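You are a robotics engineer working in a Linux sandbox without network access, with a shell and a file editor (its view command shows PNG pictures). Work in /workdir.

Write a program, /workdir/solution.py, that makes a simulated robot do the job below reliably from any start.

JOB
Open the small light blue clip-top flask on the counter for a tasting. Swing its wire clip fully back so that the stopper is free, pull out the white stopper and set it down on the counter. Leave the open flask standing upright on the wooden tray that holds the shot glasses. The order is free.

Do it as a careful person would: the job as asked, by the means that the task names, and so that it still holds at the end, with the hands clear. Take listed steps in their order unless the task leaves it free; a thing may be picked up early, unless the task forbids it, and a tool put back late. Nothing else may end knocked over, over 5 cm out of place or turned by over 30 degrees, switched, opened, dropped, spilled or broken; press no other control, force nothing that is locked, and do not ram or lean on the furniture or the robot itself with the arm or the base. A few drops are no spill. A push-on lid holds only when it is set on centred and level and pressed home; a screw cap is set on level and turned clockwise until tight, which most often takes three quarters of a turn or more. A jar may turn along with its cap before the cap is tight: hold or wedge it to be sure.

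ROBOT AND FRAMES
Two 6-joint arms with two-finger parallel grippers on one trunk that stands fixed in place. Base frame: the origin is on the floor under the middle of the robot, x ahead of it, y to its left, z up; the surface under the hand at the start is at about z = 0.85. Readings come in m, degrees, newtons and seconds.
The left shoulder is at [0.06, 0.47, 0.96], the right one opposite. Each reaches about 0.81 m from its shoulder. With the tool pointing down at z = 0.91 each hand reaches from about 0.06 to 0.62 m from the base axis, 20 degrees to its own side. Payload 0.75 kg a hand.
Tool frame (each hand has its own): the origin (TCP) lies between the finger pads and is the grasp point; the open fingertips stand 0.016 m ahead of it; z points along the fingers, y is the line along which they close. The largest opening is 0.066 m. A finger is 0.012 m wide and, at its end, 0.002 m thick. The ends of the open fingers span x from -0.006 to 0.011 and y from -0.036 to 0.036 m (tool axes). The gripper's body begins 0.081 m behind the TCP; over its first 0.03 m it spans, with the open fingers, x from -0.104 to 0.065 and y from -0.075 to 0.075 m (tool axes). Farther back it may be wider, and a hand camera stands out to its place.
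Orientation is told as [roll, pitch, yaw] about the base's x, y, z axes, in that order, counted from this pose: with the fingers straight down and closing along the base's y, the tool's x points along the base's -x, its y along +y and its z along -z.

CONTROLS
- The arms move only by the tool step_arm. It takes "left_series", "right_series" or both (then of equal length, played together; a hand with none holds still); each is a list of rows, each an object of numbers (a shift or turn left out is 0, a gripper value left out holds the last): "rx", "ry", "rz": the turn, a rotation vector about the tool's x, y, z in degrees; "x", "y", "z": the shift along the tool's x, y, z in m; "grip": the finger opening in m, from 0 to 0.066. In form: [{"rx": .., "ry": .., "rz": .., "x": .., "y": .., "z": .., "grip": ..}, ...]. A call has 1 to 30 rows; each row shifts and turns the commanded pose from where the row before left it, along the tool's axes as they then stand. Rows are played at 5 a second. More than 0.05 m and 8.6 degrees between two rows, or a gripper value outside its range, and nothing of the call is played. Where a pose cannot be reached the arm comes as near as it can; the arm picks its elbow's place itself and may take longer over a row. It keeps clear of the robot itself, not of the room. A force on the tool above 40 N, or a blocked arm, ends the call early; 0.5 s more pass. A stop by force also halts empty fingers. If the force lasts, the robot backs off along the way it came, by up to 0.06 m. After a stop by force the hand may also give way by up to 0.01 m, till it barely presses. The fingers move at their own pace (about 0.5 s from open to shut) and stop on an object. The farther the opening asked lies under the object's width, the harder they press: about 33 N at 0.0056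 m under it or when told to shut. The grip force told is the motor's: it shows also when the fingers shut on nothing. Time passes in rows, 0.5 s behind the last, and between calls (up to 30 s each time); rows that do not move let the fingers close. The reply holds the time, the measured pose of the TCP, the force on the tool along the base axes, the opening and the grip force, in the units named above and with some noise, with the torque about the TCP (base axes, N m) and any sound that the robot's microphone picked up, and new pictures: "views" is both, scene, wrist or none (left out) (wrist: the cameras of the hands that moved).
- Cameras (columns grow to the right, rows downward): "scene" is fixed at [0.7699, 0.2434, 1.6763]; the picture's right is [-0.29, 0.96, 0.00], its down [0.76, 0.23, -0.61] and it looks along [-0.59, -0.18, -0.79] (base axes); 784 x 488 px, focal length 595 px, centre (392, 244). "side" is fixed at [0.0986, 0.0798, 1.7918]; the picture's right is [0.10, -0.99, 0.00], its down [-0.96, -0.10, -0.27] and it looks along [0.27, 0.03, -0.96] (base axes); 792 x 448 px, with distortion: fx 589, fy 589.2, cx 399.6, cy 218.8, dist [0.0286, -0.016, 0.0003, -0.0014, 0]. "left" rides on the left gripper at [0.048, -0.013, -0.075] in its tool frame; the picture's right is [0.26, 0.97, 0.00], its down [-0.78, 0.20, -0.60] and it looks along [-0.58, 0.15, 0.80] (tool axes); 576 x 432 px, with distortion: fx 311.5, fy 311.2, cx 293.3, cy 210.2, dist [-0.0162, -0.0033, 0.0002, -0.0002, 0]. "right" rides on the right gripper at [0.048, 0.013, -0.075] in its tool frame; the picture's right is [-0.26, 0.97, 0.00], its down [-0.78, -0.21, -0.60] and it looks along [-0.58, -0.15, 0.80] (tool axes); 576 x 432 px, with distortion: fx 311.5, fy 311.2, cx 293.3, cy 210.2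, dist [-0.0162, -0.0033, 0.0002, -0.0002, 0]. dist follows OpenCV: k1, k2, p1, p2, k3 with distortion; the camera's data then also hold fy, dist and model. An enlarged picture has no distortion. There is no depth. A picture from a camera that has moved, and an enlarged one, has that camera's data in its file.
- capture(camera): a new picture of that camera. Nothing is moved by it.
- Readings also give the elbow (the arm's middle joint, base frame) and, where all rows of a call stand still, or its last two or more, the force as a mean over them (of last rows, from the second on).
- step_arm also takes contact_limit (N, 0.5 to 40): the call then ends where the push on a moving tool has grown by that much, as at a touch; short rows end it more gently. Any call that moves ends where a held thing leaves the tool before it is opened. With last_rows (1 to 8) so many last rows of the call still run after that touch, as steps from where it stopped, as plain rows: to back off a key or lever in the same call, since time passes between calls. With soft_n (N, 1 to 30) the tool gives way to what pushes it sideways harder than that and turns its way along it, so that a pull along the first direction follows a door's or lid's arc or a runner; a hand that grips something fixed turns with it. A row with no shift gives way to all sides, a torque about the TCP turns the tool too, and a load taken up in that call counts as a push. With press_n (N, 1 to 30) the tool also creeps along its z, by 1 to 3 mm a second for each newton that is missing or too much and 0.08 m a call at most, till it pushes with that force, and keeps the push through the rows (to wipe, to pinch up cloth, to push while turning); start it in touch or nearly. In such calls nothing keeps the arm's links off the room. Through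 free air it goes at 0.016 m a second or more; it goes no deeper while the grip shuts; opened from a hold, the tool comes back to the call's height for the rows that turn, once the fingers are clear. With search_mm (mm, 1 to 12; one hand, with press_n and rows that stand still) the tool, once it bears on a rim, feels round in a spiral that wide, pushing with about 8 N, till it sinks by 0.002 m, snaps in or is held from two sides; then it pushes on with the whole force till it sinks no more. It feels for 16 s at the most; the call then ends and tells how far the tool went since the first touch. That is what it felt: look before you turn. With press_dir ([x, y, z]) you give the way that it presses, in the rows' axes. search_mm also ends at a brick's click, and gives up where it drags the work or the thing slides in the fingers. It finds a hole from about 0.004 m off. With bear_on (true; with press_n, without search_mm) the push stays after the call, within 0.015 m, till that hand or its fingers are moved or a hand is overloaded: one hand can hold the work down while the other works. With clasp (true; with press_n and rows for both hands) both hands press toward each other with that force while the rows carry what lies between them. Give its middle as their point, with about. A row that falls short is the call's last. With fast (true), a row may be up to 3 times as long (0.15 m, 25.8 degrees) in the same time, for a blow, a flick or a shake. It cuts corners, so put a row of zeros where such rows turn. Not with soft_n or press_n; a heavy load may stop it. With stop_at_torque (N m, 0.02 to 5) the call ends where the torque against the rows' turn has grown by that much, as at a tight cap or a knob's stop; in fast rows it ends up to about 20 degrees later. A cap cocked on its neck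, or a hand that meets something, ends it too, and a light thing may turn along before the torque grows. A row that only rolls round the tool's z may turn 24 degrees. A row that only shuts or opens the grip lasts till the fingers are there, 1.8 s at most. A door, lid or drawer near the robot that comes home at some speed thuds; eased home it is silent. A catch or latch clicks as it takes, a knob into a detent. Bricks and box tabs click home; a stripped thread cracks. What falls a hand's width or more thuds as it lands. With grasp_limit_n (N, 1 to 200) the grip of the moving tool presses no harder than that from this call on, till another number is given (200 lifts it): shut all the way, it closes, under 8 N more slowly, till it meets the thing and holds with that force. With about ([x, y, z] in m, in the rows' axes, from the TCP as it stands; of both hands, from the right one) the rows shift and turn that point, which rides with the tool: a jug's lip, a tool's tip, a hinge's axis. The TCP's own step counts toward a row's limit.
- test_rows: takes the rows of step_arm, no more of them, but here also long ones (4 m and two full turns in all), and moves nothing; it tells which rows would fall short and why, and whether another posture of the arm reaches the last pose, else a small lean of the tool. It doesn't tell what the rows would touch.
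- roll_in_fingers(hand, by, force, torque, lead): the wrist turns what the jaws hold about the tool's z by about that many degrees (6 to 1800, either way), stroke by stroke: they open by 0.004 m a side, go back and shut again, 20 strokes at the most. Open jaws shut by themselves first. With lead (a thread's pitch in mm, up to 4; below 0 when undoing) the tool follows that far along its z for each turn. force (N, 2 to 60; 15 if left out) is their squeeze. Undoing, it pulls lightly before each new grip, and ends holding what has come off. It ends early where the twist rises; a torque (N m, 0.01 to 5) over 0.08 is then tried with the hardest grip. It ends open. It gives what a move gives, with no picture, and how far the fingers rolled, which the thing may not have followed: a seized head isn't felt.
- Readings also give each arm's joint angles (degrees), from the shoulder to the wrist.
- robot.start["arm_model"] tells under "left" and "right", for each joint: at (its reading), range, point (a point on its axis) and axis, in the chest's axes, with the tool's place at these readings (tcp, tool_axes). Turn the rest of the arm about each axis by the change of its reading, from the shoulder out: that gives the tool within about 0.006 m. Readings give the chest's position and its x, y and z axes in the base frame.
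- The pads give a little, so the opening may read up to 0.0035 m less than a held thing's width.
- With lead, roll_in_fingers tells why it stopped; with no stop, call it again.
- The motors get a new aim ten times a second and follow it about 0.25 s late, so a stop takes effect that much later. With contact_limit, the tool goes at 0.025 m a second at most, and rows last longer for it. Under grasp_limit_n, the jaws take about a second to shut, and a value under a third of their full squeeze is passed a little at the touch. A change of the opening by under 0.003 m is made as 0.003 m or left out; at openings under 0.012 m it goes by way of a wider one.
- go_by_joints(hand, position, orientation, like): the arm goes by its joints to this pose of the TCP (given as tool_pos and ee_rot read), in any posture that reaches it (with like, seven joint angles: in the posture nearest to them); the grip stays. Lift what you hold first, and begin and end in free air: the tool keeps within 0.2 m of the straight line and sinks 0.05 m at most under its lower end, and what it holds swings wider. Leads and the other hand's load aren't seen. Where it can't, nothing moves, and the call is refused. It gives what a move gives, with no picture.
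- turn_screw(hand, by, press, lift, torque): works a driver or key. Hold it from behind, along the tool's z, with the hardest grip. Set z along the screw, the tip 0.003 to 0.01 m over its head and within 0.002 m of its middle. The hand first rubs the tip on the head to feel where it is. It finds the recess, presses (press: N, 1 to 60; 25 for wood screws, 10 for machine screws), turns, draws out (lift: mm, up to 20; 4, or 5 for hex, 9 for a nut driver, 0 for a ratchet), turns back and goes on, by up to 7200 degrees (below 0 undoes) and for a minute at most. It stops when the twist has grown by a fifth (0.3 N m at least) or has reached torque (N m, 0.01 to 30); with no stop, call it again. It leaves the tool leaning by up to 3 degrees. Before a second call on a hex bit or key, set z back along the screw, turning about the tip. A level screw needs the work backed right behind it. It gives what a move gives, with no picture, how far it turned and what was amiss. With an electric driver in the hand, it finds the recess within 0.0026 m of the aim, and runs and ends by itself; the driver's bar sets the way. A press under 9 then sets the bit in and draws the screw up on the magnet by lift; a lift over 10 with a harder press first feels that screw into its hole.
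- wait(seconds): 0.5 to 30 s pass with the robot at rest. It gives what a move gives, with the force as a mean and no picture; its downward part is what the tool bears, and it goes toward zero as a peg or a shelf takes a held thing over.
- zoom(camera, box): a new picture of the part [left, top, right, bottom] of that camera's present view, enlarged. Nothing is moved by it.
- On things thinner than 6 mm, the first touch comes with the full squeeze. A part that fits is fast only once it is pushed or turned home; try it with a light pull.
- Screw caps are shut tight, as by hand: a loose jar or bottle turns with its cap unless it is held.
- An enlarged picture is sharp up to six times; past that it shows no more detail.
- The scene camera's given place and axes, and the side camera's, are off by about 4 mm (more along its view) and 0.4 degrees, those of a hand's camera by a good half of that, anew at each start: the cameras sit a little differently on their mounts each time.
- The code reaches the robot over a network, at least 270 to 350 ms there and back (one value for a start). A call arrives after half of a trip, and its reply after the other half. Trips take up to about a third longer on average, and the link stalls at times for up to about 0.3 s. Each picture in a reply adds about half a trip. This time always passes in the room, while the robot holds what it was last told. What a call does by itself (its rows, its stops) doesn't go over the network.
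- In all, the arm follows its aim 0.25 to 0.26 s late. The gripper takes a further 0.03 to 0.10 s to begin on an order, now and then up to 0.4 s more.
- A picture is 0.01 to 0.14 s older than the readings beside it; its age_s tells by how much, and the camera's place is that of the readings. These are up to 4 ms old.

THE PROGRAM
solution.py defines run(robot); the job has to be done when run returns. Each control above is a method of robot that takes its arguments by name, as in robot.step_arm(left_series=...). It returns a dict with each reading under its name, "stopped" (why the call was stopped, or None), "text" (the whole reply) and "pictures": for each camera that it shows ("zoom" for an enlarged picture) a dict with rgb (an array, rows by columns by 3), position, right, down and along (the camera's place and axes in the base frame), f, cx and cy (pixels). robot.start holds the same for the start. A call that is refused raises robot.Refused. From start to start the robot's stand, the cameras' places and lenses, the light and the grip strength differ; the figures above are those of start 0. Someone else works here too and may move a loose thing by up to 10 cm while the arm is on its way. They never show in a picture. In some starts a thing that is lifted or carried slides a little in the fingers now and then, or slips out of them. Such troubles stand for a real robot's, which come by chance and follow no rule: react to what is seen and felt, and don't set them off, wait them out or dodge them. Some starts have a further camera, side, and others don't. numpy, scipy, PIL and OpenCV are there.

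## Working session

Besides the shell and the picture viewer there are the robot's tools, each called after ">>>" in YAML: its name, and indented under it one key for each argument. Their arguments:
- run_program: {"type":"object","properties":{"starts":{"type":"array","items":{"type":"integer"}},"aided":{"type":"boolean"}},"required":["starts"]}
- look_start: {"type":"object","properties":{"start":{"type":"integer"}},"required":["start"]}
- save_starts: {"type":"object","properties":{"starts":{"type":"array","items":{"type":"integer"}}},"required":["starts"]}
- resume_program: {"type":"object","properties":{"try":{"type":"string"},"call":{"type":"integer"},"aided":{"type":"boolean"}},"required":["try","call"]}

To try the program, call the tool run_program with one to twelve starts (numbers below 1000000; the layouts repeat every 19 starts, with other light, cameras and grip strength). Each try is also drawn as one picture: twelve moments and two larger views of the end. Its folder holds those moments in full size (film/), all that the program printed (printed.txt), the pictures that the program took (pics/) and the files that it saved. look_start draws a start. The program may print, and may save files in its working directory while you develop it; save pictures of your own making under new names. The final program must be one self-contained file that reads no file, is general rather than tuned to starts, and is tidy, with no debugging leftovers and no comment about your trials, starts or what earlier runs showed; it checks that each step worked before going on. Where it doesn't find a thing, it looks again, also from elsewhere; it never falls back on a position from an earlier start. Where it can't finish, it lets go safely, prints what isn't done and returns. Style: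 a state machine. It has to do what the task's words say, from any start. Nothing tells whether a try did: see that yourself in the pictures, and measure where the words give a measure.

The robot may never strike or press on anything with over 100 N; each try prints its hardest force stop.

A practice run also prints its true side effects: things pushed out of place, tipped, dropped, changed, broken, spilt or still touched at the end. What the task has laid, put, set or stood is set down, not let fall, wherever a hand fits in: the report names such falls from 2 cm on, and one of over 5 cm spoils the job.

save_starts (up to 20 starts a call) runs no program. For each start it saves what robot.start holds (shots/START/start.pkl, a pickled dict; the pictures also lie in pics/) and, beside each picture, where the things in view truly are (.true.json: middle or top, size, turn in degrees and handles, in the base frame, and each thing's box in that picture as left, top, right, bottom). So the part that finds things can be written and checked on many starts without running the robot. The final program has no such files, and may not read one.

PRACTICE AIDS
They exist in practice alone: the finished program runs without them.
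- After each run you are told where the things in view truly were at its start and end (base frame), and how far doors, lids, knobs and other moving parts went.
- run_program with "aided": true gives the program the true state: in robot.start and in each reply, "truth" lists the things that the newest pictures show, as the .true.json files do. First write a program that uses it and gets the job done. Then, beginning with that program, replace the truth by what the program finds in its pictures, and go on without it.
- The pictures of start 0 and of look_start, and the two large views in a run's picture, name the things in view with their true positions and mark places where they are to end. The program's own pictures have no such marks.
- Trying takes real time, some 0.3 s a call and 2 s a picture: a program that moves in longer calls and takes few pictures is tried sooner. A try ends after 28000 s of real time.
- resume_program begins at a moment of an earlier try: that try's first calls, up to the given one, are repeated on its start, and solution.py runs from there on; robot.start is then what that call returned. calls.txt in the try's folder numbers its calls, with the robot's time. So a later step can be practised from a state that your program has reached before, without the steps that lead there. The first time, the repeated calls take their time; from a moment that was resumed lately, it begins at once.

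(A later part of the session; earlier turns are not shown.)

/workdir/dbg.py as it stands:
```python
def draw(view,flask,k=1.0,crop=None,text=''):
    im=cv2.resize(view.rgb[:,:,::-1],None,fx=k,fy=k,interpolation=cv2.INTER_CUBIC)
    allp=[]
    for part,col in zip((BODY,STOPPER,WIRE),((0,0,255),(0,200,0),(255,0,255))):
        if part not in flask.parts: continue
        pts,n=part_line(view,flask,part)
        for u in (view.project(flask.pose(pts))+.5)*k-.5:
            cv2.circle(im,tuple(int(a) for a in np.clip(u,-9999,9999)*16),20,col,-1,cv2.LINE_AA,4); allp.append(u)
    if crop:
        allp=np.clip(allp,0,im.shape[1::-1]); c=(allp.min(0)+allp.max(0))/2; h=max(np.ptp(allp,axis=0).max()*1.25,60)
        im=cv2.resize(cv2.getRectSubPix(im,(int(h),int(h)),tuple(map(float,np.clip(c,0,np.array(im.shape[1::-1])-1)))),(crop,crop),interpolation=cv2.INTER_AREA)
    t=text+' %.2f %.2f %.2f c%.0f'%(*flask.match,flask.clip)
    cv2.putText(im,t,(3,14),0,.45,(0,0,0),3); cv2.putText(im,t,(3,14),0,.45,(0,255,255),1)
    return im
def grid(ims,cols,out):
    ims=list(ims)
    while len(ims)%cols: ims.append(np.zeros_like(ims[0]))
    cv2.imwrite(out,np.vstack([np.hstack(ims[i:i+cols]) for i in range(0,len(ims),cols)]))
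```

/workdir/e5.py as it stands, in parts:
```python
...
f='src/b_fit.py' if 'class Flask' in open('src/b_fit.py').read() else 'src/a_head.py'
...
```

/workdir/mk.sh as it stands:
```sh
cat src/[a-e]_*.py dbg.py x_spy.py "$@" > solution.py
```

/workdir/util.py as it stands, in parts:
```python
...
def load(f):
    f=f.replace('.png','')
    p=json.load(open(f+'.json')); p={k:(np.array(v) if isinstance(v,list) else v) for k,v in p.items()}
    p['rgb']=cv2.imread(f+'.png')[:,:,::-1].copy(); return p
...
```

>>> run_program:
  starts: [88,89,90,91,92,93,94,95,96,97,98,99]

```text
start 88: the program ran to its end; ended at 528 s after 276 calls; force stops 0; side effects: none; picture: runs/063_start88/film.png
truly, at the start (base frame, m): wire clip middle [0.44, -0.06, 0.988], turned to 0.0 degrees (shut 0.0, open 85.0); blue clip top flask middle [0.436, -0.06, 0.92], turned -90.0 degrees; wooden tray middle [0.48, 0.2, 0.881], turned -90.0 degrees; bottle stopper middle [0.44, -0.06, 0.991], turned -90.0 degrees; shot glass middle [0.44, 0.31, 0.889], turned -90.0 degrees; shot glass middle [0.54, 0.31, 0.889], turned -90.0 degrees
truly, at the end (base frame, m): wire clip middle [0.427, 0.117, 0.975], turned to 85.0 degrees (shut 0.0, open 85.0); blue clip top flask middle [0.446, 0.125, 0.929], turned -68.0 degrees; wooden tray middle [0.48, 0.2, 0.881], turned -90.0 degrees; shot glass middle [0.44, 0.31, 0.889], turned -90.0 degrees; shot glass middle [0.54, 0.31, 0.889], turned -90.0 degrees; bottle stopper middle [0.408, -0.065, 0.858], turned -73.0 degrees; certificate card middle [0.58, -0.36, 0.85], its own corners [[0.549, -0.293, 0.85], [0.535, -0.419, 0.85], [0.611, -0.427, 0.85], [0.624, -0.301, 0.85]], 100% lying open
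truly, parts that move: wire clip turns from 0 (shut) to 85 (open) degrees: 0 at the start, 0 to 85 on the way, 85 at the end; top base unit drawer slides from 0 (shut) to 475 (open) mm: 0 at the start, 0 to 0 on the way, 0 at the end

start 89: the program ran to its end; ended at 356 s after 200 calls; force stops 0; side effects: none; picture: runs/063_start89/film.png
truly, at the start (base frame, m): wire clip middle [0.44, -0.06, 0.988], turned to 0.0 degrees (shut 0.0, open 85.0); blue clip top flask middle [0.436, -0.06, 0.92], turned -90.0 degrees; wooden tray middle [0.48, 0.2, 0.881], turned -90.0 degrees; bottle stopper middle [0.44, -0.06, 0.991], turned -90.0 degrees; shot glass middle [0.44, 0.31, 0.889], turned -90.0 degrees; shot glass middle [0.54, 0.31, 0.889], turned -90.0 degrees
truly, at the end (base frame, m): wire clip middle [0.421, 0.117, 0.976], turned to 81.0 degrees (shut 0.0, open 85.0); blue clip top flask middle [0.439, 0.125, 0.929], turned -68.0 degrees; wooden tray middle [0.48, 0.2, 0.881], turned -90.0 degrees; shot glass middle [0.44, 0.31, 0.889], turned -90.0 degrees; shot glass middle [0.54, 0.31, 0.889], turned -90.0 degrees; bottle stopper middle [0.39, -0.054, 0.858], turned -70.0 degrees; certificate card middle [0.58, -0.36, 0.85], its own corners [[0.549, -0.293, 0.85], [0.536, -0.419, 0.85], [0.611, -0.427, 0.85], [0.624, -0.301, 0.85]], 100% lying open
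truly, parts that move: wire clip turns from 0 (shut) to 85 (open) degrees: 0 at the start, 0 to 85 on the way, 81 at the end; top base unit drawer slides from 0 (shut) to 475 (open) mm: 0 at the start, 0 to 0 on the way, 0 at the end

start 90: the program ran to its end; ended at 720 s after 370 calls; force stops 0; side effects: none; picture: runs/063_start90/film.png
truly, at the start (base frame, m): wire clip middle [0.44, -0.06, 0.988], turned to 0.0 degrees (shut 0.0, open 85.0); blue clip top flask middle [0.436, -0.06, 0.92], turned -90.0 degrees; wooden tray middle [0.48, 0.2, 0.881], turned -90.0 degrees; bottle stopper middle [0.44, -0.06, 0.991], turned -90.0 degrees; shot glass middle [0.44, 0.31, 0.889], turned -90.0 degrees; shot glass middle [0.54, 0.31, 0.889], turned -90.0 degrees
truly, at the end (base frame, m): wire clip middle [0.427, 0.121, 0.975], turned to 85.0 degrees (shut 0.0, open 85.0); blue clip top flask middle [0.448, 0.122, 0.929], turned -85.0 degrees; wooden tray middle [0.48, 0.2, 0.881], turned -90.0 degrees; shot glass middle [0.44, 0.31, 0.889], turned -90.0 degrees; shot glass middle [0.54, 0.31, 0.889], turned -90.0 degrees; bottle stopper middle [0.421, -0.06, 0.858], turned -101.0 degrees; certificate card middle [0.58, -0.36, 0.85], its own corners [[0.549, -0.293, 0.85], [0.535, -0.419, 0.85], [0.611, -0.427, 0.85], [0.624, -0.301, 0.85]], 100% lying open
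truly, parts that move: wire clip turns from 0 (shut) to 85 (open) degrees: 0 at the start, 0 to 85 on the way, 85 at the end; top base unit drawer slides from 0 (shut) to 475 (open) mm: 0 at the start, 0 to 0 on the way, 0 at the end

start 91: the program ran to its end; ended at 390 s after 210 calls; force stops 0; side effects: none; picture: runs/063_start91/film.png
truly, at the start (base frame, m): wire clip middle [0.44, -0.06, 0.988], turned to 0.0 degrees (shut 0.0, open 85.0); blue clip top flask middle [0.436, -0.06, 0.92], turned -90.0 degrees; wooden tray middle [0.48, 0.2, 0.881], turned -90.0 degrees; bottle stopper middle [0.44, -0.06, 0.991], turned -90.0 degrees; shot glass middle [0.44, 0.31, 0.889], turned -90.0 degrees; shot glass middle [0.54, 0.31, 0.889], turned -90.0 degrees
truly, at the end (base frame, m): wire clip middle [0.425, 0.121, 0.975], turned to 85.0 degrees (shut 0.0, open 85.0); blue clip top flask middle [0.445, 0.127, 0.929], turned -74.0 degrees; wooden tray middle [0.48, 0.2, 0.881], turned -90.0 degrees; shot glass middle [0.44, 0.31, 0.889], turned -90.0 degrees; shot glass middle [0.54, 0.31, 0.889], turned -90.0 degrees; bottle stopper middle [0.416, -0.054, 0.858], turned -76.0 degrees; certificate card middle [0.58, -0.36, 0.85], its own corners [[0.549, -0.293, 0.85], [0.536, -0.419, 0.85], [0.611, -0.427, 0.85], [0.624, -0.301, 0.85]], 100% lying open
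truly, parts that move: wire clip turns from 0 (shut) to 85 (open) degrees: 0 at the start, 0 to 85 on the way, 85 at the end; top base unit drawer slides from 0 (shut) to 475 (open) mm: 0 at the start, 0 to 0 on the way, 0 at the end; second base unit drawer slides from 0 (shut) to 475 (open) mm: 0 at the start, 0 to 0 on the way, 0 at the end

start 92: the program ran to its end; ended at 391 s after 209 calls; force stops 0; side effects: none; picture: runs/063_start92/film.png
truly, at the start (base frame, m): wire clip middle [0.44, -0.06, 0.988], turned to 0.0 degrees (shut 0.0, open 85.0); blue clip top flask middle [0.436, -0.06, 0.92], turned -90.0 degrees; wooden tray middle [0.48, 0.2, 0.881], turned -90.0 degrees; bottle stopper middle [0.44, -0.06, 0.991], turned -90.0 degrees; kitchen scale tare button middle [0.554, -0.805, 0.869], slid to -0.0 (shut 0.0, open 0.002); shot glass middle [0.44, 0.31, 0.889], turned -90.0 degrees; ceramic tasting cup middle [0.58, -0.6, 0.879], turned -90.0 degrees; kitchen scale middle [0.64, -0.75, 0.859], turned -90.0 degrees; funnel middle [0.58, -0.96, 0.912], turned -60.0 degrees; shot glass middle [0.54, 0.31, 0.889], turned -90.0 degrees; certificate card middle [0.6, -0.5, 0.85], its own corners [[0.558, -0.439, 0.85], [0.566, -0.566, 0.85], [0.642, -0.561, 0.85], [0.633, -0.434, 0.85]], 100% lying open
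truly, at the end (base frame, m): wire clip middle [0.423, 0.122, 0.975], turned to 85.0 degrees (shut 0.0, open 85.0); blue clip top flask middle [0.442, 0.129, 0.929], turned -70.0 degrees; wooden tray middle [0.48, 0.2, 0.881], turned -90.0 degrees; shot glass middle [0.44, 0.31, 0.889], turned -90.0 degrees; shot glass middle [0.54, 0.31, 0.889], turned -90.0 degrees; bottle stopper middle [0.371, -0.046, 0.858], turned -70.0 degrees; certificate card middle [0.58, -0.36, 0.85], its own corners [[0.549, -0.293, 0.85], [0.535, -0.419, 0.85], [0.611, -0.427, 0.85], [0.624, -0.301, 0.85]], 100% lying open; top base unit drawer middle [0.479, -0.405, 0.735], slid to 0.0 (shut 0.0, open 0.475)
truly, parts that move: wire clip turns from 0 (shut) to 85 (open) degrees: 0 at the start, 0 to 85 on the way, 85 at the end; kitchen scale tare button slides from 0 (shut) to 2 (open) mm: -0 at the start, -0 to -0 on the way, -0 at the end; top base unit drawer slides from 0 (shut) to 475 (open) mm: 0 at the start, 0 to 0 on the way, 0 at the end; base unit door turns from 0 (shut) to 108 (open) degrees: 0 at the start, 0 to 0 on the way, 0 at the end

start 93: the program ran to its end; ended at 374 s after 202 calls; force stops 0; side effects: none; picture: runs/063_start93/film.png
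truly, at the start (base frame, m): wire clip middle [0.44, -0.06, 0.988], turned to 0.0 degrees (shut 0.0, open 85.0); blue clip top flask middle [0.436, -0.06, 0.92], turned -90.0 degrees; wooden tray middle [0.48, 0.2, 0.881], turned -90.0 degrees; bottle stopper middle [0.44, -0.06, 0.991], turned -90.0 degrees; shot glass middle [0.44, 0.31, 0.889], turned -90.0 degrees; shot glass middle [0.54, 0.31, 0.889], turned -90.0 degrees
truly, at the end (base frame, m): wire clip middle [0.42, 0.12, 0.975], turned to 85.0 degrees (shut 0.0, open 85.0); blue clip top flask middle [0.44, 0.126, 0.929], turned -73.0 degrees; wooden tray middle [0.48, 0.2, 0.881], turned -90.0 degrees; shot glass middle [0.44, 0.31, 0.889], turned -90.0 degrees; shot glass middle [0.54, 0.31, 0.889], turned -90.0 degrees; bottle stopper middle [0.395, -0.038, 0.858], turned -66.0 degrees; certificate card middle [0.58, -0.36, 0.85], its own corners [[0.549, -0.293, 0.85], [0.535, -0.419, 0.85], [0.611, -0.427, 0.85], [0.624, -0.301, 0.85]], 100% lying open; top base unit drawer middle [0.479, -0.405, 0.735], slid to 0.0 (shut 0.0, open 0.475)
truly, parts that move: wire clip turns from 0 (shut) to 85 (open) degrees: 0 at the start, 0 to 85 on the way, 85 at the end; top base unit drawer slides from 0 (shut) to 475 (open) mm: 0 at the start, 0 to 0 on the way, 0 at the end; base unit door turns from 0 (shut) to 108 (open) degrees: 0 at the start, 0 to 0 on the way, 0 at the end

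start 94: the program ran to its end; ended at 364 s after 205 calls; force stops 0; side effects: none; picture: runs/063_start94/film.png
truly, at the start (base frame, m): wire clip middle [0.44, -0.06, 0.988], turned to 0.0 degrees (shut 0.0, open 85.0); blue clip top flask middle [0.436, -0.06, 0.92], turned -90.0 degrees; wooden tray middle [0.48, 0.2, 0.881], turned -90.0 degrees; bottle stopper middle [0.44, -0.06, 0.991], turned -90.0 degrees; shot glass middle [0.44, 0.31, 0.889], turned -90.0 degrees; shot glass middle [0.54, 0.31, 0.889], turned -90.0 degrees
truly, at the end (base frame, m): wire clip middle [0.421, 0.126, 0.975], turned to 85.0 degrees (shut 0.0, open 85.0); blue clip top flask middle [0.44, 0.134, 0.929], turned -67.0 degrees; wooden tray middle [0.48, 0.2, 0.881], turned -90.0 degrees; shot glass middle [0.44, 0.31, 0.889], turned -90.0 degrees; shot glass middle [0.54, 0.31, 0.889], turned -90.0 degrees; bottle stopper middle [0.409, -0.049, 0.858], turned -70.0 degrees; certificate card middle [0.58, -0.36, 0.85], its own corners [[0.549, -0.293, 0.85], [0.535, -0.419, 0.85], [0.611, -0.427, 0.85], [0.624, -0.301, 0.85]], 100% lying open; top base unit drawer middle [0.479, -0.405, 0.735], slid to 0.0 (shut 0.0, open 0.475)
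truly, parts that move: wire clip turns from 0 (shut) to 85 (open) degrees: 0 at the start, 0 to 85 on the way, 85 at the end; top base unit drawer slides from 0 (shut) to 475 (open) mm: 0 at the start, 0 to 0 on the way, 0 at the end; second base unit drawer slides from 0 (shut) to 475 (open) mm: 0 at the start, 0 to 0 on the way, 0 at the end

start 95: the program ran to its end; ended at 400 s after 218 calls; force stops 0; side effects: flask blue/cap tipped; picture: runs/063_start95/film.png
truly, at the start (base frame, m): wire clip middle [0.39, -0.06, 0.988], turned to 0.0 degrees (shut 0.0, open 85.0); blue clip top flask middle [0.386, -0.06, 0.92], turned -90.0 degrees; wooden tray middle [0.43, 0.2, 0.881], turned -90.0 degrees; bottle stopper middle [0.39, -0.06, 0.991], turned -90.0 degrees; kitchen scale tare button middle [0.504, -0.805, 0.869], slid to -0.0 (shut 0.0, open 0.002); shot glass middle [0.39, 0.31, 0.889], turned -90.0 degrees; ceramic tasting cup middle [0.53, -0.6, 0.879], turned -90.0 degrees; kitchen scale middle [0.59, -0.75, 0.859], turned -90.0 degrees; funnel middle [0.53, -0.96, 0.912], turned -60.0 degrees; shot glass middle [0.49, 0.31, 0.889], turned -90.0 degrees; certificate card middle [0.55, -0.5, 0.85], its own corners [[0.508, -0.439, 0.85], [0.516, -0.566, 0.85], [0.592, -0.561, 0.85], [0.583, -0.434, 0.85]], 100% lying open; screw cap middle [0.53, -1.1, 1.01], turned -90.0 degrees
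truly, at the end (base frame, m): wire clip middle [0.379, 0.154, 0.975], turned to 85.0 degrees (shut 0.0, open 85.0); blue clip top flask middle [0.397, 0.165, 0.929], turned -58.0 degrees; wooden tray middle [0.43, 0.2, 0.881], turned -90.0 degrees; shot glass middle [0.39, 0.31, 0.889], turned -90.0 degrees; shot glass middle [0.49, 0.31, 0.889], turned -90.0 degrees; bottle stopper middle [0.345, -0.04, 0.858], turned -52.0 degrees; certificate card middle [0.53, -0.36, 0.85], its own corners [[0.499, -0.293, 0.85], [0.485, -0.419, 0.85], [0.561, -0.427, 0.85], [0.574, -0.301, 0.85]], 100% lying open; top base unit drawer middle [0.429, -0.405, 0.735], slid to 0.0 (shut 0.0, open 0.475); certificate card middle [0.55, -0.5, 0.85], its own corners [[0.508, -0.439, 0.85], [0.516, -0.566, 0.85], [0.592, -0.561, 0.85], [0.583, -0.434, 0.85]], 100% lying open
truly, parts that move: wire clip turns from 0 (shut) to 85 (open) degrees: 0 at the start, 0 to 85 on the way, 85 at the end; kitchen scale tare button slides from 0 (shut) to 2 (open) mm: -0 at the start, -0 to -0 on the way, -0 at the end; top base unit drawer slides from 0 (shut) to 475 (open) mm: 0 at the start, 0 to 0 on the way, 0 at the end; base unit door turns from 0 (shut) to 108 (open) degrees: 0 at the start, 0 to 0 on the way, 0 at the end

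start 96: the program ran to its end; ended at 415 s after 241 calls; force stops 0; side effects: none; picture: runs/063_start96/film.png
truly, at the start (base frame, m): wire clip middle [0.49, -0.01, 0.988], turned to 0.0 degrees (shut 0.0, open 85.0); blue clip top flask middle [0.486, -0.01, 0.92], turned -90.0 degrees; wooden tray middle [0.53, 0.25, 0.881], turned -90.0 degrees; bottle stopper middle [0.49, -0.01, 0.991], turned -90.0 degrees; shot glass middle [0.49, 0.36, 0.889], turned -90.0 degrees; shot glass middle [0.59, 0.36, 0.889], turned -90.0 degrees
truly, at the end (base frame, m): wire clip middle [0.452, 0.149, 0.975], turned to 85.0 degrees (shut 0.0, open 85.0); blue clip top flask middle [0.47, 0.158, 0.929], turned -61.0 degrees; wooden tray middle [0.53, 0.25, 0.881], turned -90.0 degrees; shot glass middle [0.49, 0.36, 0.889], turned -90.0 degrees; bottle stopper middle [0.434, -0.055, 0.858], turned -69.0 degrees; shot glass middle [0.59, 0.36, 0.889], turned -90.0 degrees; certificate card middle [0.63, -0.31, 0.85], its own corners [[0.599, -0.243, 0.85], [0.585, -0.369, 0.85], [0.661, -0.377, 0.85], [0.674, -0.251, 0.85]], 100% lying open; top base unit drawer middle [0.529, -0.355, 0.735], slid to 0.0 (shut 0.0, open 0.475)
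truly, parts that move: wire clip turns from 0 (shut) to 85 (open) degrees: 0 at the start, 0 to 85 on the way, 85 at the end; top base unit drawer slides from 0 (shut) to 475 (open) mm: 0 at the start, 0 to 0 on the way, 0 at the end; second base unit drawer slides from 0 (shut) to 475 (open) mm: 0 at the start, 0 to 0 on the way, 0 at the end

start 97: the program ran to its end; ended at 384 s after 209 calls; force stops 0; side effects: none; picture: runs/063_start97/film.png
truly, at the start (base frame, m): wire clip middle [0.44, -0.06, 0.988], turned to 0.0 degrees (shut 0.0, open 85.0); blue clip top flask middle [0.436, -0.06, 0.92], turned -90.0 degrees; wooden tray middle [0.48, 0.2, 0.881], turned -90.0 degrees; bottle stopper middle [0.44, -0.06, 0.991], turned -90.0 degrees; kitchen scale tare button middle [0.554, -0.805, 0.869], slid to -0.0 (shut 0.0, open 0.002); ceramic tasting cup middle [0.58, -0.6, 0.879], turned -90.0 degrees; shot glass middle [0.44, 0.31, 0.889], turned -90.0 degrees; kitchen scale middle [0.64, -0.75, 0.859], turned -90.0 degrees; funnel middle [0.58, -0.96, 0.912], turned -60.0 degrees; shot glass middle [0.54, 0.31, 0.889], turned -90.0 degrees; certificate card middle [0.6, -0.5, 0.85], its own corners [[0.558, -0.439, 0.85], [0.566, -0.566, 0.85], [0.642, -0.561, 0.85], [0.633, -0.434, 0.85]], 100% lying open
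truly, at the end (base frame, m): wire clip middle [0.421, 0.13, 0.976], turned to 83.2 degrees (shut 0.0, open 85.0); blue clip top flask middle [0.438, 0.141, 0.929], turned -58.0 degrees; wooden tray middle [0.48, 0.2, 0.881], turned -90.0 degrees; shot glass middle [0.44, 0.31, 0.889], turned -90.0 degrees; shot glass middle [0.54, 0.31, 0.889], turned -90.0 degrees; bottle stopper middle [0.379, -0.037, 0.858], turned -61.0 degrees; certificate card middle [0.58, -0.36, 0.85], its own corners [[0.549, -0.293, 0.85], [0.535, -0.419, 0.85], [0.611, -0.427, 0.85], [0.624, -0.301, 0.85]], 100% lying open
truly, parts that move: wire clip turns from 0 (shut) to 85 (open) degrees: 0 at the start, 0 to 83.3 on the way, 83.2 at the end; kitchen scale tare button slides from 0 (shut) to 2 (open) mm: -0 at the start, -0 to -0 on the way, -0 at the end

start 98: the program ran to its end; ended at 475 s after 267 calls; force stops 0; side effects: none; picture: runs/063_start98/film.png
truly, at the start (base frame, m): wire clip middle [0.39, -0.06, 0.988], turned to 0.0 degrees (shut 0.0, open 85.0); blue clip top flask middle [0.386, -0.06, 0.92], turned -90.0 degrees; wooden tray middle [0.43, 0.2, 0.881], turned -90.0 degrees; bottle stopper middle [0.39, -0.06, 0.991], turned -90.0 degrees; shot glass middle [0.39, 0.31, 0.889], turned -90.0 degrees; shot glass middle [0.49, 0.31, 0.889], turned -90.0 degrees; certificate card middle [0.53, -0.36, 0.85], its own corners [[0.499, -0.293, 0.85], [0.486, -0.419, 0.85], [0.561, -0.427, 0.85], [0.574, -0.301, 0.85]], 100% lying open
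truly, at the end (base frame, m): wire clip middle [0.395, 0.145, 0.975], turned to 85.0 degrees (shut 0.0, open 85.0); blue clip top flask middle [0.413, 0.154, 0.929], turned -62.0 degrees; wooden tray middle [0.43, 0.2, 0.881], turned -90.0 degrees; shot glass middle [0.39, 0.31, 0.889], turned -90.0 degrees; shot glass middle [0.49, 0.31, 0.889], turned -90.0 degrees; bottle stopper middle [0.452, -0.061, 0.858], turned -78.0 degrees; certificate card middle [0.53, -0.36, 0.85], its own corners [[0.499, -0.293, 0.85], [0.486, -0.419, 0.85], [0.561, -0.427, 0.85], [0.574, -0.301, 0.85]], 100% lying open; certificate card middle [0.55, -0.5, 0.85], its own corners [[0.508, -0.439, 0.85], [0.517, -0.566, 0.85], [0.592, -0.561, 0.85], [0.583, -0.434, 0.85]], 100% lying open
truly, parts that move: wire clip turns from 0 (shut) to 85 (open) degrees: 0 at the start, 0 to 85 on the way, 85 at the end

start 99: the program ran to its end; ended at 1640 s after 751 calls; force stops 0; side effects: none; picture: runs/063_start99/film.png
truly, at the start (base frame, m): wire clip middle [0.49, -0.01, 0.988], turned to 0.0 degrees (shut 0.0, open 85.0); blue clip top flask middle [0.486, -0.01, 0.92], turned -90.0 degrees; wooden tray middle [0.53, 0.25, 0.881], turned -90.0 degrees; bottle stopper middle [0.49, -0.01, 0.991], turned -90.0 degrees; shot glass middle [0.49, 0.36, 0.889], turned -90.0 degrees; shot glass middle [0.59, 0.36, 0.889], turned -90.0 degrees
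truly, at the end (base frame, m): wire clip middle [0.452, 0.15, 0.976], turned to 83.0 degrees (shut 0.0, open 85.0); blue clip top flask middle [0.469, 0.161, 0.929], turned -58.0 degrees; wooden tray middle [0.53, 0.25, 0.881], turned -90.0 degrees; shot glass middle [0.49, 0.36, 0.889], turned -90.0 degrees; bottle stopper middle [0.412, -0.036, 0.858], turned -64.0 degrees; shot glass middle [0.59, 0.36, 0.889], turned -90.0 degrees; certificate card middle [0.63, -0.31, 0.85], its own corners [[0.599, -0.243, 0.85], [0.585, -0.369, 0.85], [0.661, -0.377, 0.85], [0.674, -0.251, 0.85]], 100% lying open; top base unit drawer middle [0.529, -0.355, 0.735], slid to 0.0 (shut 0.0, open 0.475)
truly, parts that move: wire clip turns from 0 (shut) to 85 (open) degrees: 0 at the start, 0 to 85 on the way, 83 at the end; top base unit drawer slides from 0 (shut) to 475 (open) mm: 0 at the start, 0 to 0 on the way, 0 at the end; second base unit drawer slides from 0 (shut) to 475 (open) mm: 0 at the start, 0 to 0 on the way, 0 at the end; third base unit drawer slides from 0 (shut) to 475 (open) mm: 0 at the start, 0 to 0 on the way, 0 at the end
```

```bash
cd /workdir && cat calls.sh; sh calls.sh 063_start95 063_start89 063_start88 063_start98 063_start90 063_start99; ls runs/063_start95/pics | tail -30; cat runs/063_start*/printed.txt
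```

```text
for d in "$@"; do echo -n "$d:"; awk '{n=$4; sub("step_arm","s",n); sub("go_by_joints","G",n); sub("capture","c",n); sub("zoom","z",n); if(n=="G"||n=="wait") printf " %s%s(%d)",n,$1,$2; else printf "%s",n}' runs/$d/calls.txt; echo; echo; done
063_start95: G1(2) G2(5)cczzscczzczcsczsczsczsssszzssczsczsczssssssssssssczssssczssss wait64(135)czsczsczssssssczsssssssssssssssssczs G101(195)zzsczssccsczsssssssszzssss wait128(238)czsczssczsssszzssczssczsssssssssssssczzzssczsczsczsczsczsssssssssssssssssssss G206(379)cc G209(382)sssssczs G218(399)

063_start89: G1(2) G2(5)cczzscczzczcsczsczsczsssszzssczsczsssczssssssssssssssssczssssczssss wait70(146)czsczssczssssssczssssssssssssssssssczs G109(206)zzsczssccsczsssssssszzssss wait136(246)czsczsczsssszzssczsczsczsssssssssssssssssssssssssss G188(336)cc G191(338)sssssczs G200(355)

063_start88: G1(2) G2(5)cczzscczzczcsczsczsczsssszzssczsczsssczsssczsssczsssczsss G60(125)sssssssss G70(142) G71(143) G72(144)cczzscczzczcsczsczsczsssszzssczsczssczssczssssssssssssczsssczssss wait138(299)czsczsczssssssczssssssssssssssssssczs G176(360)zzsczssccsczssssssssssszzssss wait206(405)czsczsczsssszzssczsczssczsssczsssssssssssssssssssssssssss G264(507)cc G267(510)sssssczs G276(527)

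063_start98: G1(2) G2(5)cczzscczzczcsczsczsczsssszzssczsczsczssczsczssssssssssssssczssssczssss wait73(155)czsczsczsssszzssczsczsczsczsczsssssssssczssssczssss wait125(237)czsczssczsssczssssssczssssssssssssssssssczs G169(305)zzsczssccsczsssssssssszzssss wait198(350)czsczsczsssszzssczsczsssczsczsssssssssssssssssssssssssss G255(454)cc G258(457)sssssczs G267(474)

063_start90: G1(2) G2(4)cczzscczzczcsczsczsczsssszzssczsczsczssssssssssssssssssczsssczssss wait69(144)czsczssczssssssczsssssssssssssssssssczs G109(205)zzs G113(210)ss G116(214)ss G119(220) G120(221) G121(222)cczz G126(252)czsczsssssssssssssssssssssss G155(299) G156(300) G157(301)cczz G162(332)czsczssssssczsczssssssssss G189(371) G190(373)szzsssssssssssssss wait209(401)s wait211(405)ss G214(413) G215(414) G216(415)cczzscczzczcsczsczsczsczsssszzssczssczsssssssssssssczs G271(555)zzsczssccsczsssssssssszzssss wait300(598)czsczssczsssszzssczsczssczsczssssssssssssssssssssssssssss G358(699)cc G361(702)sssssczs G370(719)

063_start99: G1(2) G2(5)cczzscczzczcsczsczsssczssczsssszz G36(94)zzsczss G44(105)sssssssss G54(122) G55(124) G56(125)cczzscczzczcsczsczsczsssszz G84(215)zzsczsssczsssssssssssss wait108(252)czsczssczsssszzssczsczsczsczssssssssssssssssssczsssczsss G165(348)sssssssss G175(366) G176(367) G177(368)cczzscczzczcsczsczsczsssszzssczsczsczssczsssssssssczssssczssss wait240(530)czsczsczssssssczsssssssssssssssssssczs G279(595)zzs G283(601)ss G286(605)ss G289(611) G290(612) G291(613)cczz G296(648)czsczssssssssssssssssssssssss G326(703) G327(704) G328(705)cczz G333(739)czsczsssssssczssczssssssss G360(783) G361(786)szzsssssssssssssssssss wait384(823)s wait386(827)ss G389(836) G390(837) G391(838)cczzscczzczcsczsczssczsssszzssczssczssssssssssssssssssczs G449(995)zzs G453(1000)ss G456(1005)ss G459(1011) G460(1012) G461(1013)cczz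 G466(1045)czsczssssssssssssssssssssssss G496(1101) G497(1102) G498(1103)cczz G503(1135)czsczsssssssczsczsssssssss G530(1175)sss G534(1184)s G536(1186) G537(1187) G538(1189)cczz G543(1219)czsczssssssczsczsssssssss G569(1261) G570(1264)szzsssssssssssssssssss wait593(1300)s wait595(1305)ss G598(1314) G599(1315) G600(1316)cczzscczzczcsczsczsczsssszzssczssczssssssssssssssssczs G655(1468)zzsczssccsczssssssssszzssss wait683(1513)czsczsczsssszzssczsczssczsssczsssssssssssssssssssssssss G739(1620)cc G742(1622)sssssczs G751(1640)

199_zoom.json
199_zoom.png
202_right.json
202_right.png
203_zoom.json
203_zoom.png
205_right.json
205_right.png
206_zoom.json
206_zoom.png
209_right.json
209_right.png
210_zoom.json
210_zoom.png
212_right.json
212_right.png
213_zoom.json
213_zoom.png
215_right.json
215_right.png
216_zoom.json
216_zoom.png
242_scene.json
242_scene.png
243_side.json
243_side.png
250_left.json
250_left.png
251_zoom.json
251_zoom.png
```

View /workdir/runs/063_start95/film.png

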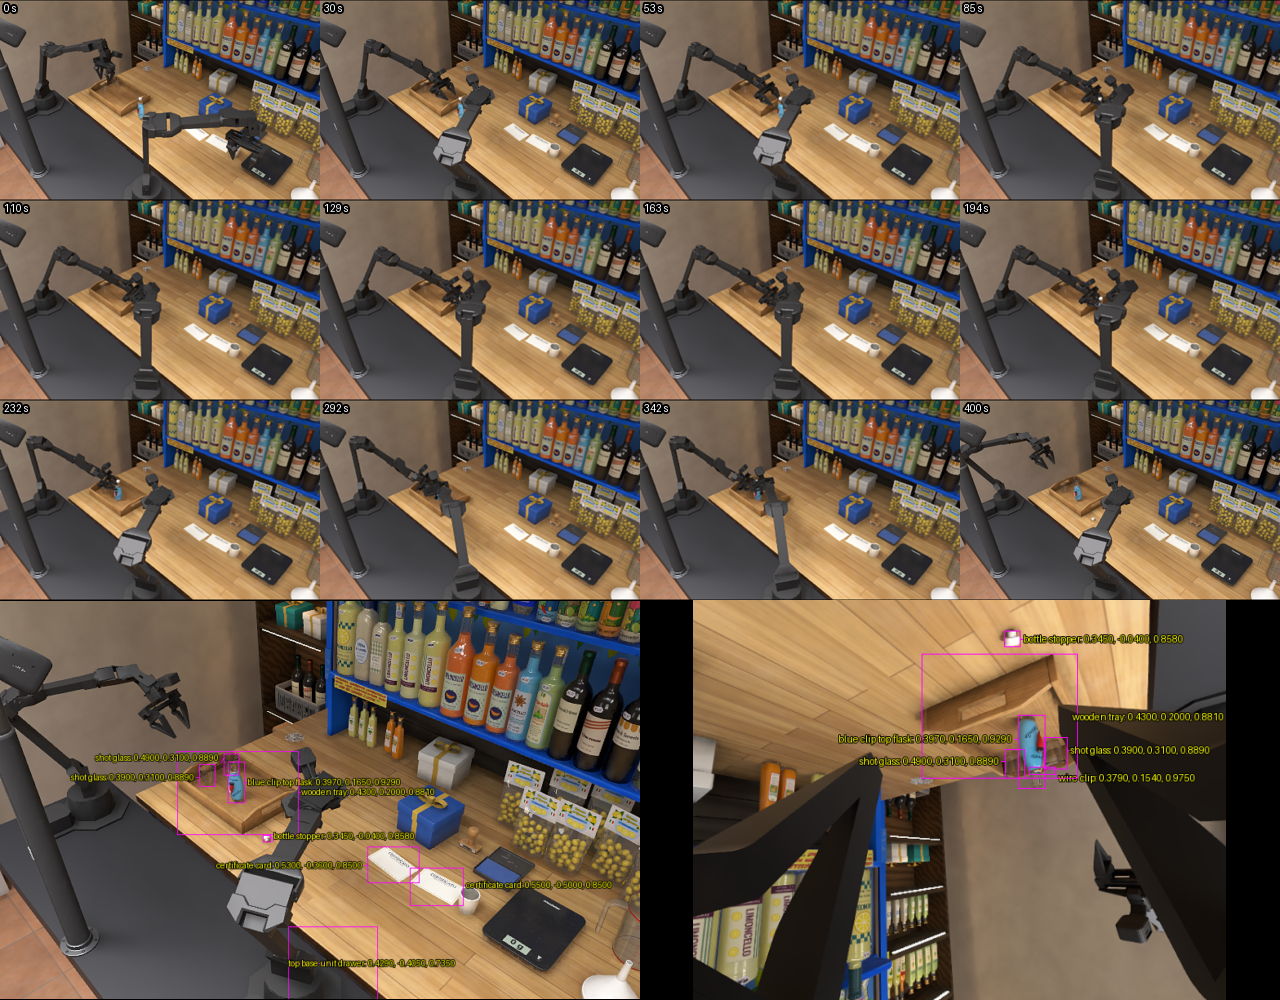

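```bash
cd /workdir && ls runs/063_start95/film; grep -l "tipped" -r runs/*/printed.txt | head; cat util.py | head -40; cat > t59.py <<'E'
import sys,glob,json,numpy as np,cv2
from PIL import Image
S={88:(.408,-.065),89:(.39,-.054),90:(.421,-.06),91:(.416,-.054),92:(.371,-.046),93:(.395,-.038),94:(.409,-.049),95:(.345,-.04),96:(.434,-.055),97:(.379,-.037),98:(.452,-.061),99:(.412,-.036)}
tiles=[]
for s,(x,y) in S.items():
    for cam in ('scene','side'):
        fs=sorted(glob.glob(f'runs/063_start{s}/pics/*_{cam}.png'),key=lambda f:int(f.split('/')[-1].split('_')[0]))
        if not fs: tiles.append(np.zeros((200,200,3),np.uint8)); continue
        im=np.array(Image.open(fs[-1]).convert('RGB')); j=json.load(open(fs[-1][:-3]+'json'))
        d=np.array([x,y,.858])-j['position']; u=j['cx']+j['f']*(d@j['right'])/(d@j['along']); v=j['cy']+j['f']*(d@j['down'])/(d@j['along'])
        t=cv2.resize(cv2.getRectSubPix(im,(30,30),(float(u),float(v))),(200,200),interpolation=cv2.INTER_CUBIC)
        cv2.putText(t,f'{s} {cam}',(3,15),0,.5,(0,0,255),1); tiles.append(t)
Image.fromarray(np.vstack([np.hstack(tiles[i:i+6]) for i in range(0,24,6)])).save('tmp/m.png')
E
python3 t59.py; grep -n "STOPPER" src/b_fit.py
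```

```text
00_0s.png
01_30s.png
02_53s.png
03_85s.png
04_110s.png
05_129s.png
06_163s.png
07_194s.png
08_232s.png
09_292s.png
10_342s.png
11_400s.png
import json, cv2, numpy as np
def load(f):
    f=f.replace('.png','')
    p=json.load(open(f+'.json')); p={k:(np.array(v) if isinstance(v,list) else v) for k,v in p.items()}
    p['rgb']=cv2.imread(f+'.png')[:,:,::-1].copy(); return p
import glob
def src(*pre):
    g={'__name__':'sol'}
    import sys,types; m=types.ModuleType('sol'); sys.modules['sol']=m
    for f in sorted(glob.glob('/workdir/src/*.py')):
        if not pre or f.split('/')[-1][0] in pre[0]: exec(compile(open(f).read(),f,'exec'),m.__dict__)
    return {k:v for k,v in m.__dict__.items() if not k.startswith('__')}
57:STOPPER_Z = 144.5 * MM
58:BODY, STOPPER, WIRE = range(3)
71:STOPPER_POINTS = rings((140.3, 9.8, 9.8), (147.6, 9.8, 9.8), (149.0, 8.4, 8.4))
86:    parts: tuple = (BODY, STOPPER, WIRE)
91:        return self.pose(STOPPER_Z * UP)
99:        top = self.match[STOPPER] + 0.4 * self.match[WIRE] * (WIRE in self.parts)
100:        return self.match[BODY] > 0.45 or (STOPPER in self.parts and top > 0.38)
149:    points, normals = outline(view, pose, STOPPER_POINTS, 60)
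150:    upper = points[:, 2] > STOPPER_POINTS[0, 2] + 0.5 * MM
152:    rims = [facing @ point for point in (STOPPER_POINTS[0], STOPPER_POINTS[48])]
160:    return stopper_line(view, flask.pose) if part == STOPPER else wire_line(view, flask)
181:    elif part == STOPPER:
216:    for part in (BODY, STOPPER, WIRE):
252:                widths.append(np.full((len(places), 1), min(blur, 1.5) if part == STOPPER else blur))
278:    layers = [(BODY_POINTS, blueness(view))] + [(STOPPER_POINTS, 2.0 * whiteness(view.tone))] * (STOPPER in guess.parts)
```

View /workdir/tmp/m.png

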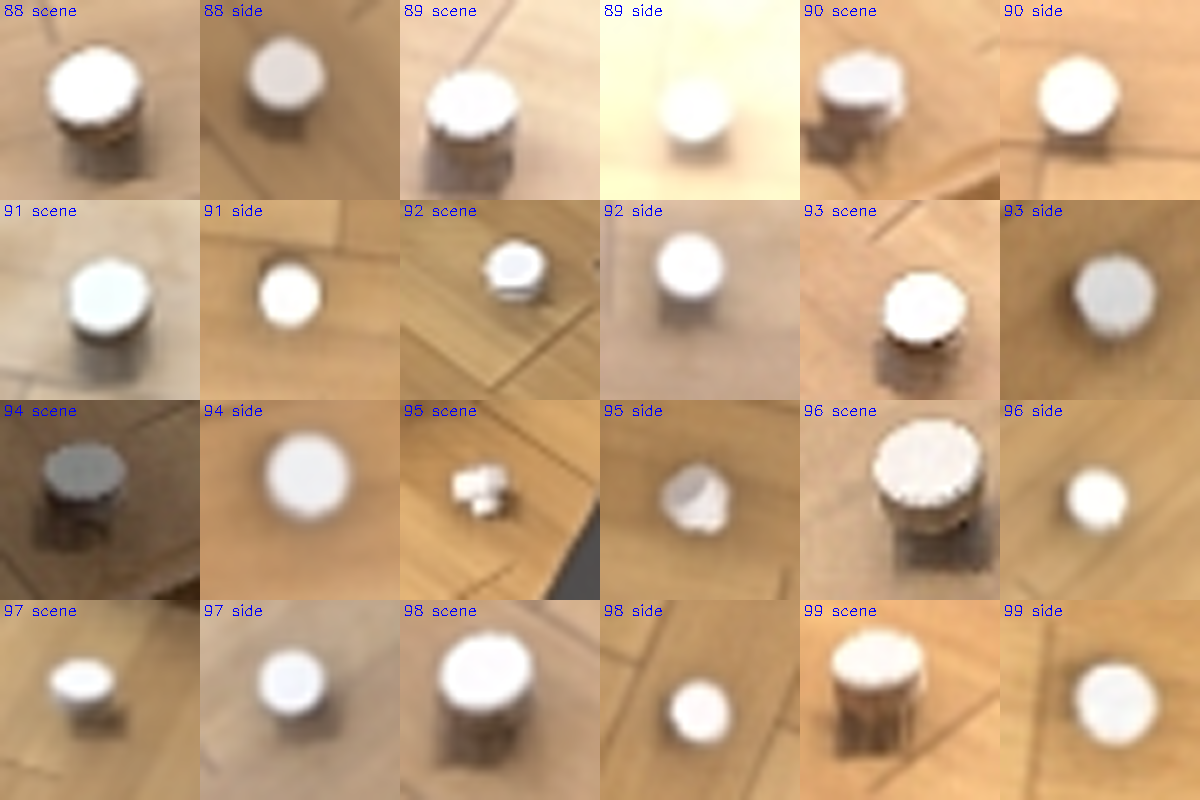

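```bash
cd /workdir && sh mk.sh && cat x_spy.py | head -90
```

```text
import pickle, builtins, traceback
np.set_printoptions(suppress=True,linewidth=200,precision=4)
def log(*a): builtins.print(*a,file=open('log.txt','a'))
I=lambda v,k=1:' '.join('%.0f'%(a*k) for a in v)
J=lambda v,k=1:'['+' '.join('%.1f'%(a*k) for a in v)+']'
class Spy:
    def __init__(s,robot): s.r=robot; s.start=robot.start; s.Refused=robot.Refused; s.n=0; s.last=robot.start; s.views=[]
    def thing(s,name):
        for t in s.last.get('truth',[]):
            if name in t['name']: return t
    def __getattr__(s,name):
        def call(**kw):
            r=getattr(s.r,name)(**kw); s.n+=1; s.last=r
            heard=[l for l in r['text'].split('\n') if 'sound' in l or 'heard' in l]
            if name=='step_arm':
                f,c,st=s.thing('flask'),s.thing('wire clip'),s.thing('stopper')
                log('%d t%.0f'%(s.n,r['t']),*['%s%d [%s] j(%s) F[%s] w%.1f g%.1f'%(h[0].upper(),len(kw[h+'_series']),I(r[h+'_tool_pos'],1000),I(r[h+'_joint angles'][3:]),I(r[h+'_contact_force']),r[h+'_gripper_width']*1000,r[h+'_grasp_force']) for h in ('left','right') if h+'_series' in kw],
                    '| f[%s] y%.0f t%s'%(I(f['centre'],1000),f['yaw'],f['tilt']) if f else '', 'c%.1f'%c['now'] if c else '', 's[%s] %s'%(I(st['centre'],1000),st.get('tilt')) if st else '', r['stopped'] or '', *heard)
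            elif name=='go_by_joints': h=kw['hand']; log('%d t%.0f GO'%(s.n,r['t']),h,I(r[h+'_tool_pos'],1000),'j',I(r[h+'_joint angles']),r['stopped'] or '',*heard)
            elif heard: log(s.n,name,*heard)
            return r
        return call
def _wrap():
    for st in State:
        if st is State.DONE: continue
        def make(name,fn):
            def w(self):
                log('STATE',name,'call',self.rig.robot.n)
                try: return fn(self)
                except self.failures as e: log('TROUBLE',name,e); raise
            return w
        setattr(Job,st.value,make(st.value,getattr(Job,st.value)))
    view=Rig.view
    def v(self,*a,**k):
        r=view(self,*a,**k); self.robot.views=self.robot.views[-1:]+[r]; return r
    Rig.view=v
    look=Job.look
    def l(self,arm,spread,*a,**k):
        g=arm.flask; S=self.rig.robot; c0=self.clip
        try: return look(self,arm,spread,*a,**k)
        finally:
            f=replace(arm.flask,clip=self.clip); cv2.imwrite('look%03d.png'%S.n,draw(S.views[0],f,2,450,'%d %s'%(S.n,arm.side)))
            T=lambda f:(f.pose.p,f.pose.R,f.clip,f.parts)
            enc=lambda v:dict(rgb=cv2.imencode('.png',v.rgb)[1],f=v.f,cx=v.centre[0]+.5,cy=v.centre[1]+.5,position=v.camera.p,right=v.camera.R[:,0],down=v.camera.R[:,1],along=v.camera.R[:,2])
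            pickle.dump(dict(tag='',side=arm.side,tool=(arm.pose.p,arm.pose.R),opening=arm.opening,guess=T(replace(g,clip=c0)),fit=T(f),spread=spread,k=k,out=self.stopper_out,pics=[enc(v) for v in S.views],truth=[S.last.get('truth')]),open('look%03d.pkl'%S.n,'wb'))
            t=f.pose.inverse()@arm.pose
            log('  look',S.n,arm.side[0],'d',J(f.top-g.top,1000),'r',J(turn_of(f.pose.R@g.pose.R.T)),'m',I(f.match,100),'clip %.0f'%self.clip,'tool',J(t.p,1000),'h%.0f'%heading_of(t.R[:,2]))
    Job.look=l
    sf=Job.spot_flask
    def s(self,*a):
        f=sf(self,*a); log('  FLASK',f and (I(f.pose.p,1000),round(f.pose.heading),'t%d'%f.pose.tilt,I(f.match,100))); return f
    Job.spot_flask=s
    si=Job.sighted
    def s2(self):
        r=si(self); log('  SIGHT',I(r.p,1000)); return r
    Job.sighted=s2
    G=globals(); ft,fs=find_tray,free_spot
    def t(*a):
        r=ft(*a); log('  TRAY',r and I(r.p,1000),r and round(r.heading)); return r
    def p(*a):
        r=fs(*a); log('  SPOT',I(r,1000),'wish',I(a[1],1000)); return r
    fst=find_stopper
    def q(*a):
        r=fst(*a); log('  STOPPER',r if r is None else I(r,1000)); return r
    G['find_tray'],G['free_spot'],G['find_stopper']=t,p,q
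_wrap()
def run(robot):
    j=Job(Spy(robot)); log('mounts',J(j.holder.mount,1000),J(j.opener.mount,1000)); j.run(); log('END trims',J(j.holder.trim),J(j.opener.trim))
```

>>> run_program:
  starts: [95,89,88]
  aided: true

```text
start 95: the program ran to its end; ended at 435 s after 229 calls; force stops 0; side effects: none; picture: runs/064_start95/film.png
truly, at the start (base frame, m): wire clip middle [0.39, -0.06, 0.988], turned to 0.0 degrees (shut 0.0, open 85.0); blue clip top flask middle [0.386, -0.06, 0.92], turned -90.0 degrees; wooden tray middle [0.43, 0.2, 0.881], turned -90.0 degrees; bottle stopper middle [0.39, -0.06, 0.991], turned -90.0 degrees; kitchen scale tare button middle [0.504, -0.805, 0.869], slid to -0.0 (shut 0.0, open 0.002); shot glass middle [0.39, 0.31, 0.889], turned -90.0 degrees; ceramic tasting cup middle [0.53, -0.6, 0.879], turned -90.0 degrees; kitchen scale middle [0.59, -0.75, 0.859], turned -90.0 degrees; funnel middle [0.53, -0.96, 0.912], turned -60.0 degrees; shot glass middle [0.49, 0.31, 0.889], turned -90.0 degrees; certificate card middle [0.55, -0.5, 0.85], its own corners [[0.508, -0.439, 0.85], [0.516, -0.566, 0.85], [0.592, -0.561, 0.85], [0.583, -0.434, 0.85]], 100% lying open; screw cap middle [0.53, -1.1, 1.01], turned -90.0 degrees
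truly, at the end (base frame, m): wire clip middle [0.382, 0.155, 0.975], turned to 85.0 degrees (shut 0.0, open 85.0); blue clip top flask middle [0.401, 0.162, 0.929], turned -68.0 degrees; wooden tray middle [0.43, 0.2, 0.881], turned -90.0 degrees; shot glass middle [0.39, 0.31, 0.889], turned -90.0 degrees; shot glass middle [0.49, 0.31, 0.889], turned -90.0 degrees; bottle stopper middle [0.341, -0.044, 0.858], turned -71.0 degrees; certificate card middle [0.53, -0.36, 0.85], its own corners [[0.499, -0.293, 0.85], [0.485, -0.419, 0.85], [0.561, -0.427, 0.85], [0.574, -0.301, 0.85]], 100% lying open; top base unit drawer middle [0.429, -0.405, 0.735], slid to 0.0 (shut 0.0, open 0.475); certificate card middle [0.55, -0.5, 0.85], its own corners [[0.508, -0.439, 0.85], [0.516, -0.566, 0.85], [0.592, -0.561, 0.85], [0.583, -0.434, 0.85]], 100% lying open
truly, parts that move: wire clip turns from 0 (shut) to 85 (open) degrees: 0 at the start, 0 to 85 on the way, 85 at the end; kitchen scale tare button slides from 0 (shut) to 2 (open) mm: -0 at the start, -0 to -0 on the way, -0 at the end; top base unit drawer slides from 0 (shut) to 475 (open) mm: 0 at the start, 0 to 0 on the way, 0 at the end; base unit door turns from 0 (shut) to 108 (open) degrees: 0 at the start, 0 to 0 on the way, 0 at the end; second base unit drawer slides from 0 (shut) to 475 (open) mm: 0 at the start, 0 to 0 on the way, 0 at the end

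start 89: the program ran to its end; ended at 381 s after 203 calls; force stops 0; side effects: none; picture: runs/064_start89/film.png
truly, at the start (base frame, m): wire clip middle [0.44, -0.06, 0.988], turned to 0.0 degrees (shut 0.0, open 85.0); blue clip top flask middle [0.436, -0.06, 0.92], turned -90.0 degrees; wooden tray middle [0.48, 0.2, 0.881], turned -90.0 degrees; bottle stopper middle [0.44, -0.06, 0.991], turned -90.0 degrees; shot glass middle [0.44, 0.31, 0.889], turned -90.0 degrees; shot glass middle [0.54, 0.31, 0.889], turned -90.0 degrees
truly, at the end (base frame, m): wire clip middle [0.423, 0.12, 0.975], turned to 85.0 degrees (shut 0.0, open 85.0); blue clip top flask middle [0.442, 0.127, 0.929], turned -69.0 degrees; wooden tray middle [0.48, 0.2, 0.881], turned -90.0 degrees; shot glass middle [0.44, 0.31, 0.889], turned -90.0 degrees; shot glass middle [0.54, 0.31, 0.889], turned -90.0 degrees; bottle stopper middle [0.388, -0.055, 0.858], turned -71.0 degrees; certificate card middle [0.58, -0.36, 0.85], its own corners [[0.549, -0.293, 0.85], [0.536, -0.419, 0.85], [0.611, -0.427, 0.85], [0.624, -0.301, 0.85]], 100% lying open
truly, parts that move: wire clip turns from 0 (shut) to 85 (open) degrees: 0 at the start, 0 to 85 on the way, 85 at the end; top base unit drawer slides from 0 (shut) to 475 (open) mm: 0 at the start, 0 to 0 on the way, 0 at the end

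start 88: the program ran to its end; ended at 396 s after 213 calls; force stops 0; side effects: none; picture: runs/064_start88/film.png
truly, at the start (base frame, m): wire clip middle [0.44, -0.06, 0.988], turned to 0.0 degrees (shut 0.0, open 85.0); blue clip top flask middle [0.436, -0.06, 0.92], turned -90.0 degrees; wooden tray middle [0.48, 0.2, 0.881], turned -90.0 degrees; bottle stopper middle [0.44, -0.06, 0.991], turned -90.0 degrees; shot glass middle [0.44, 0.31, 0.889], turned -90.0 degrees; shot glass middle [0.54, 0.31, 0.889], turned -90.0 degrees
truly, at the end (base frame, m): wire clip middle [0.427, 0.116, 0.975], turned to 85.0 degrees (shut 0.0, open 85.0); blue clip top flask middle [0.446, 0.124, 0.929], turned -68.0 degrees; wooden tray middle [0.48, 0.2, 0.881], turned -90.0 degrees; shot glass middle [0.44, 0.31, 0.889], turned -90.0 degrees; shot glass middle [0.54, 0.31, 0.889], turned -90.0 degrees; bottle stopper middle [0.409, -0.066, 0.858], turned -72.0 degrees; certificate card middle [0.58, -0.36, 0.85], its own corners [[0.549, -0.293, 0.85], [0.535, -0.419, 0.85], [0.611, -0.427, 0.85], [0.624, -0.301, 0.85]], 100% lying open
truly, parts that move: wire clip turns from 0 (shut) to 85 (open) degrees: 0 at the start, 0 to 85 on the way, 85 at the end; top base unit drawer slides from 0 (shut) to 475 (open) mm: 0 at the start, 0 to 0 on the way, 0 at the end
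```

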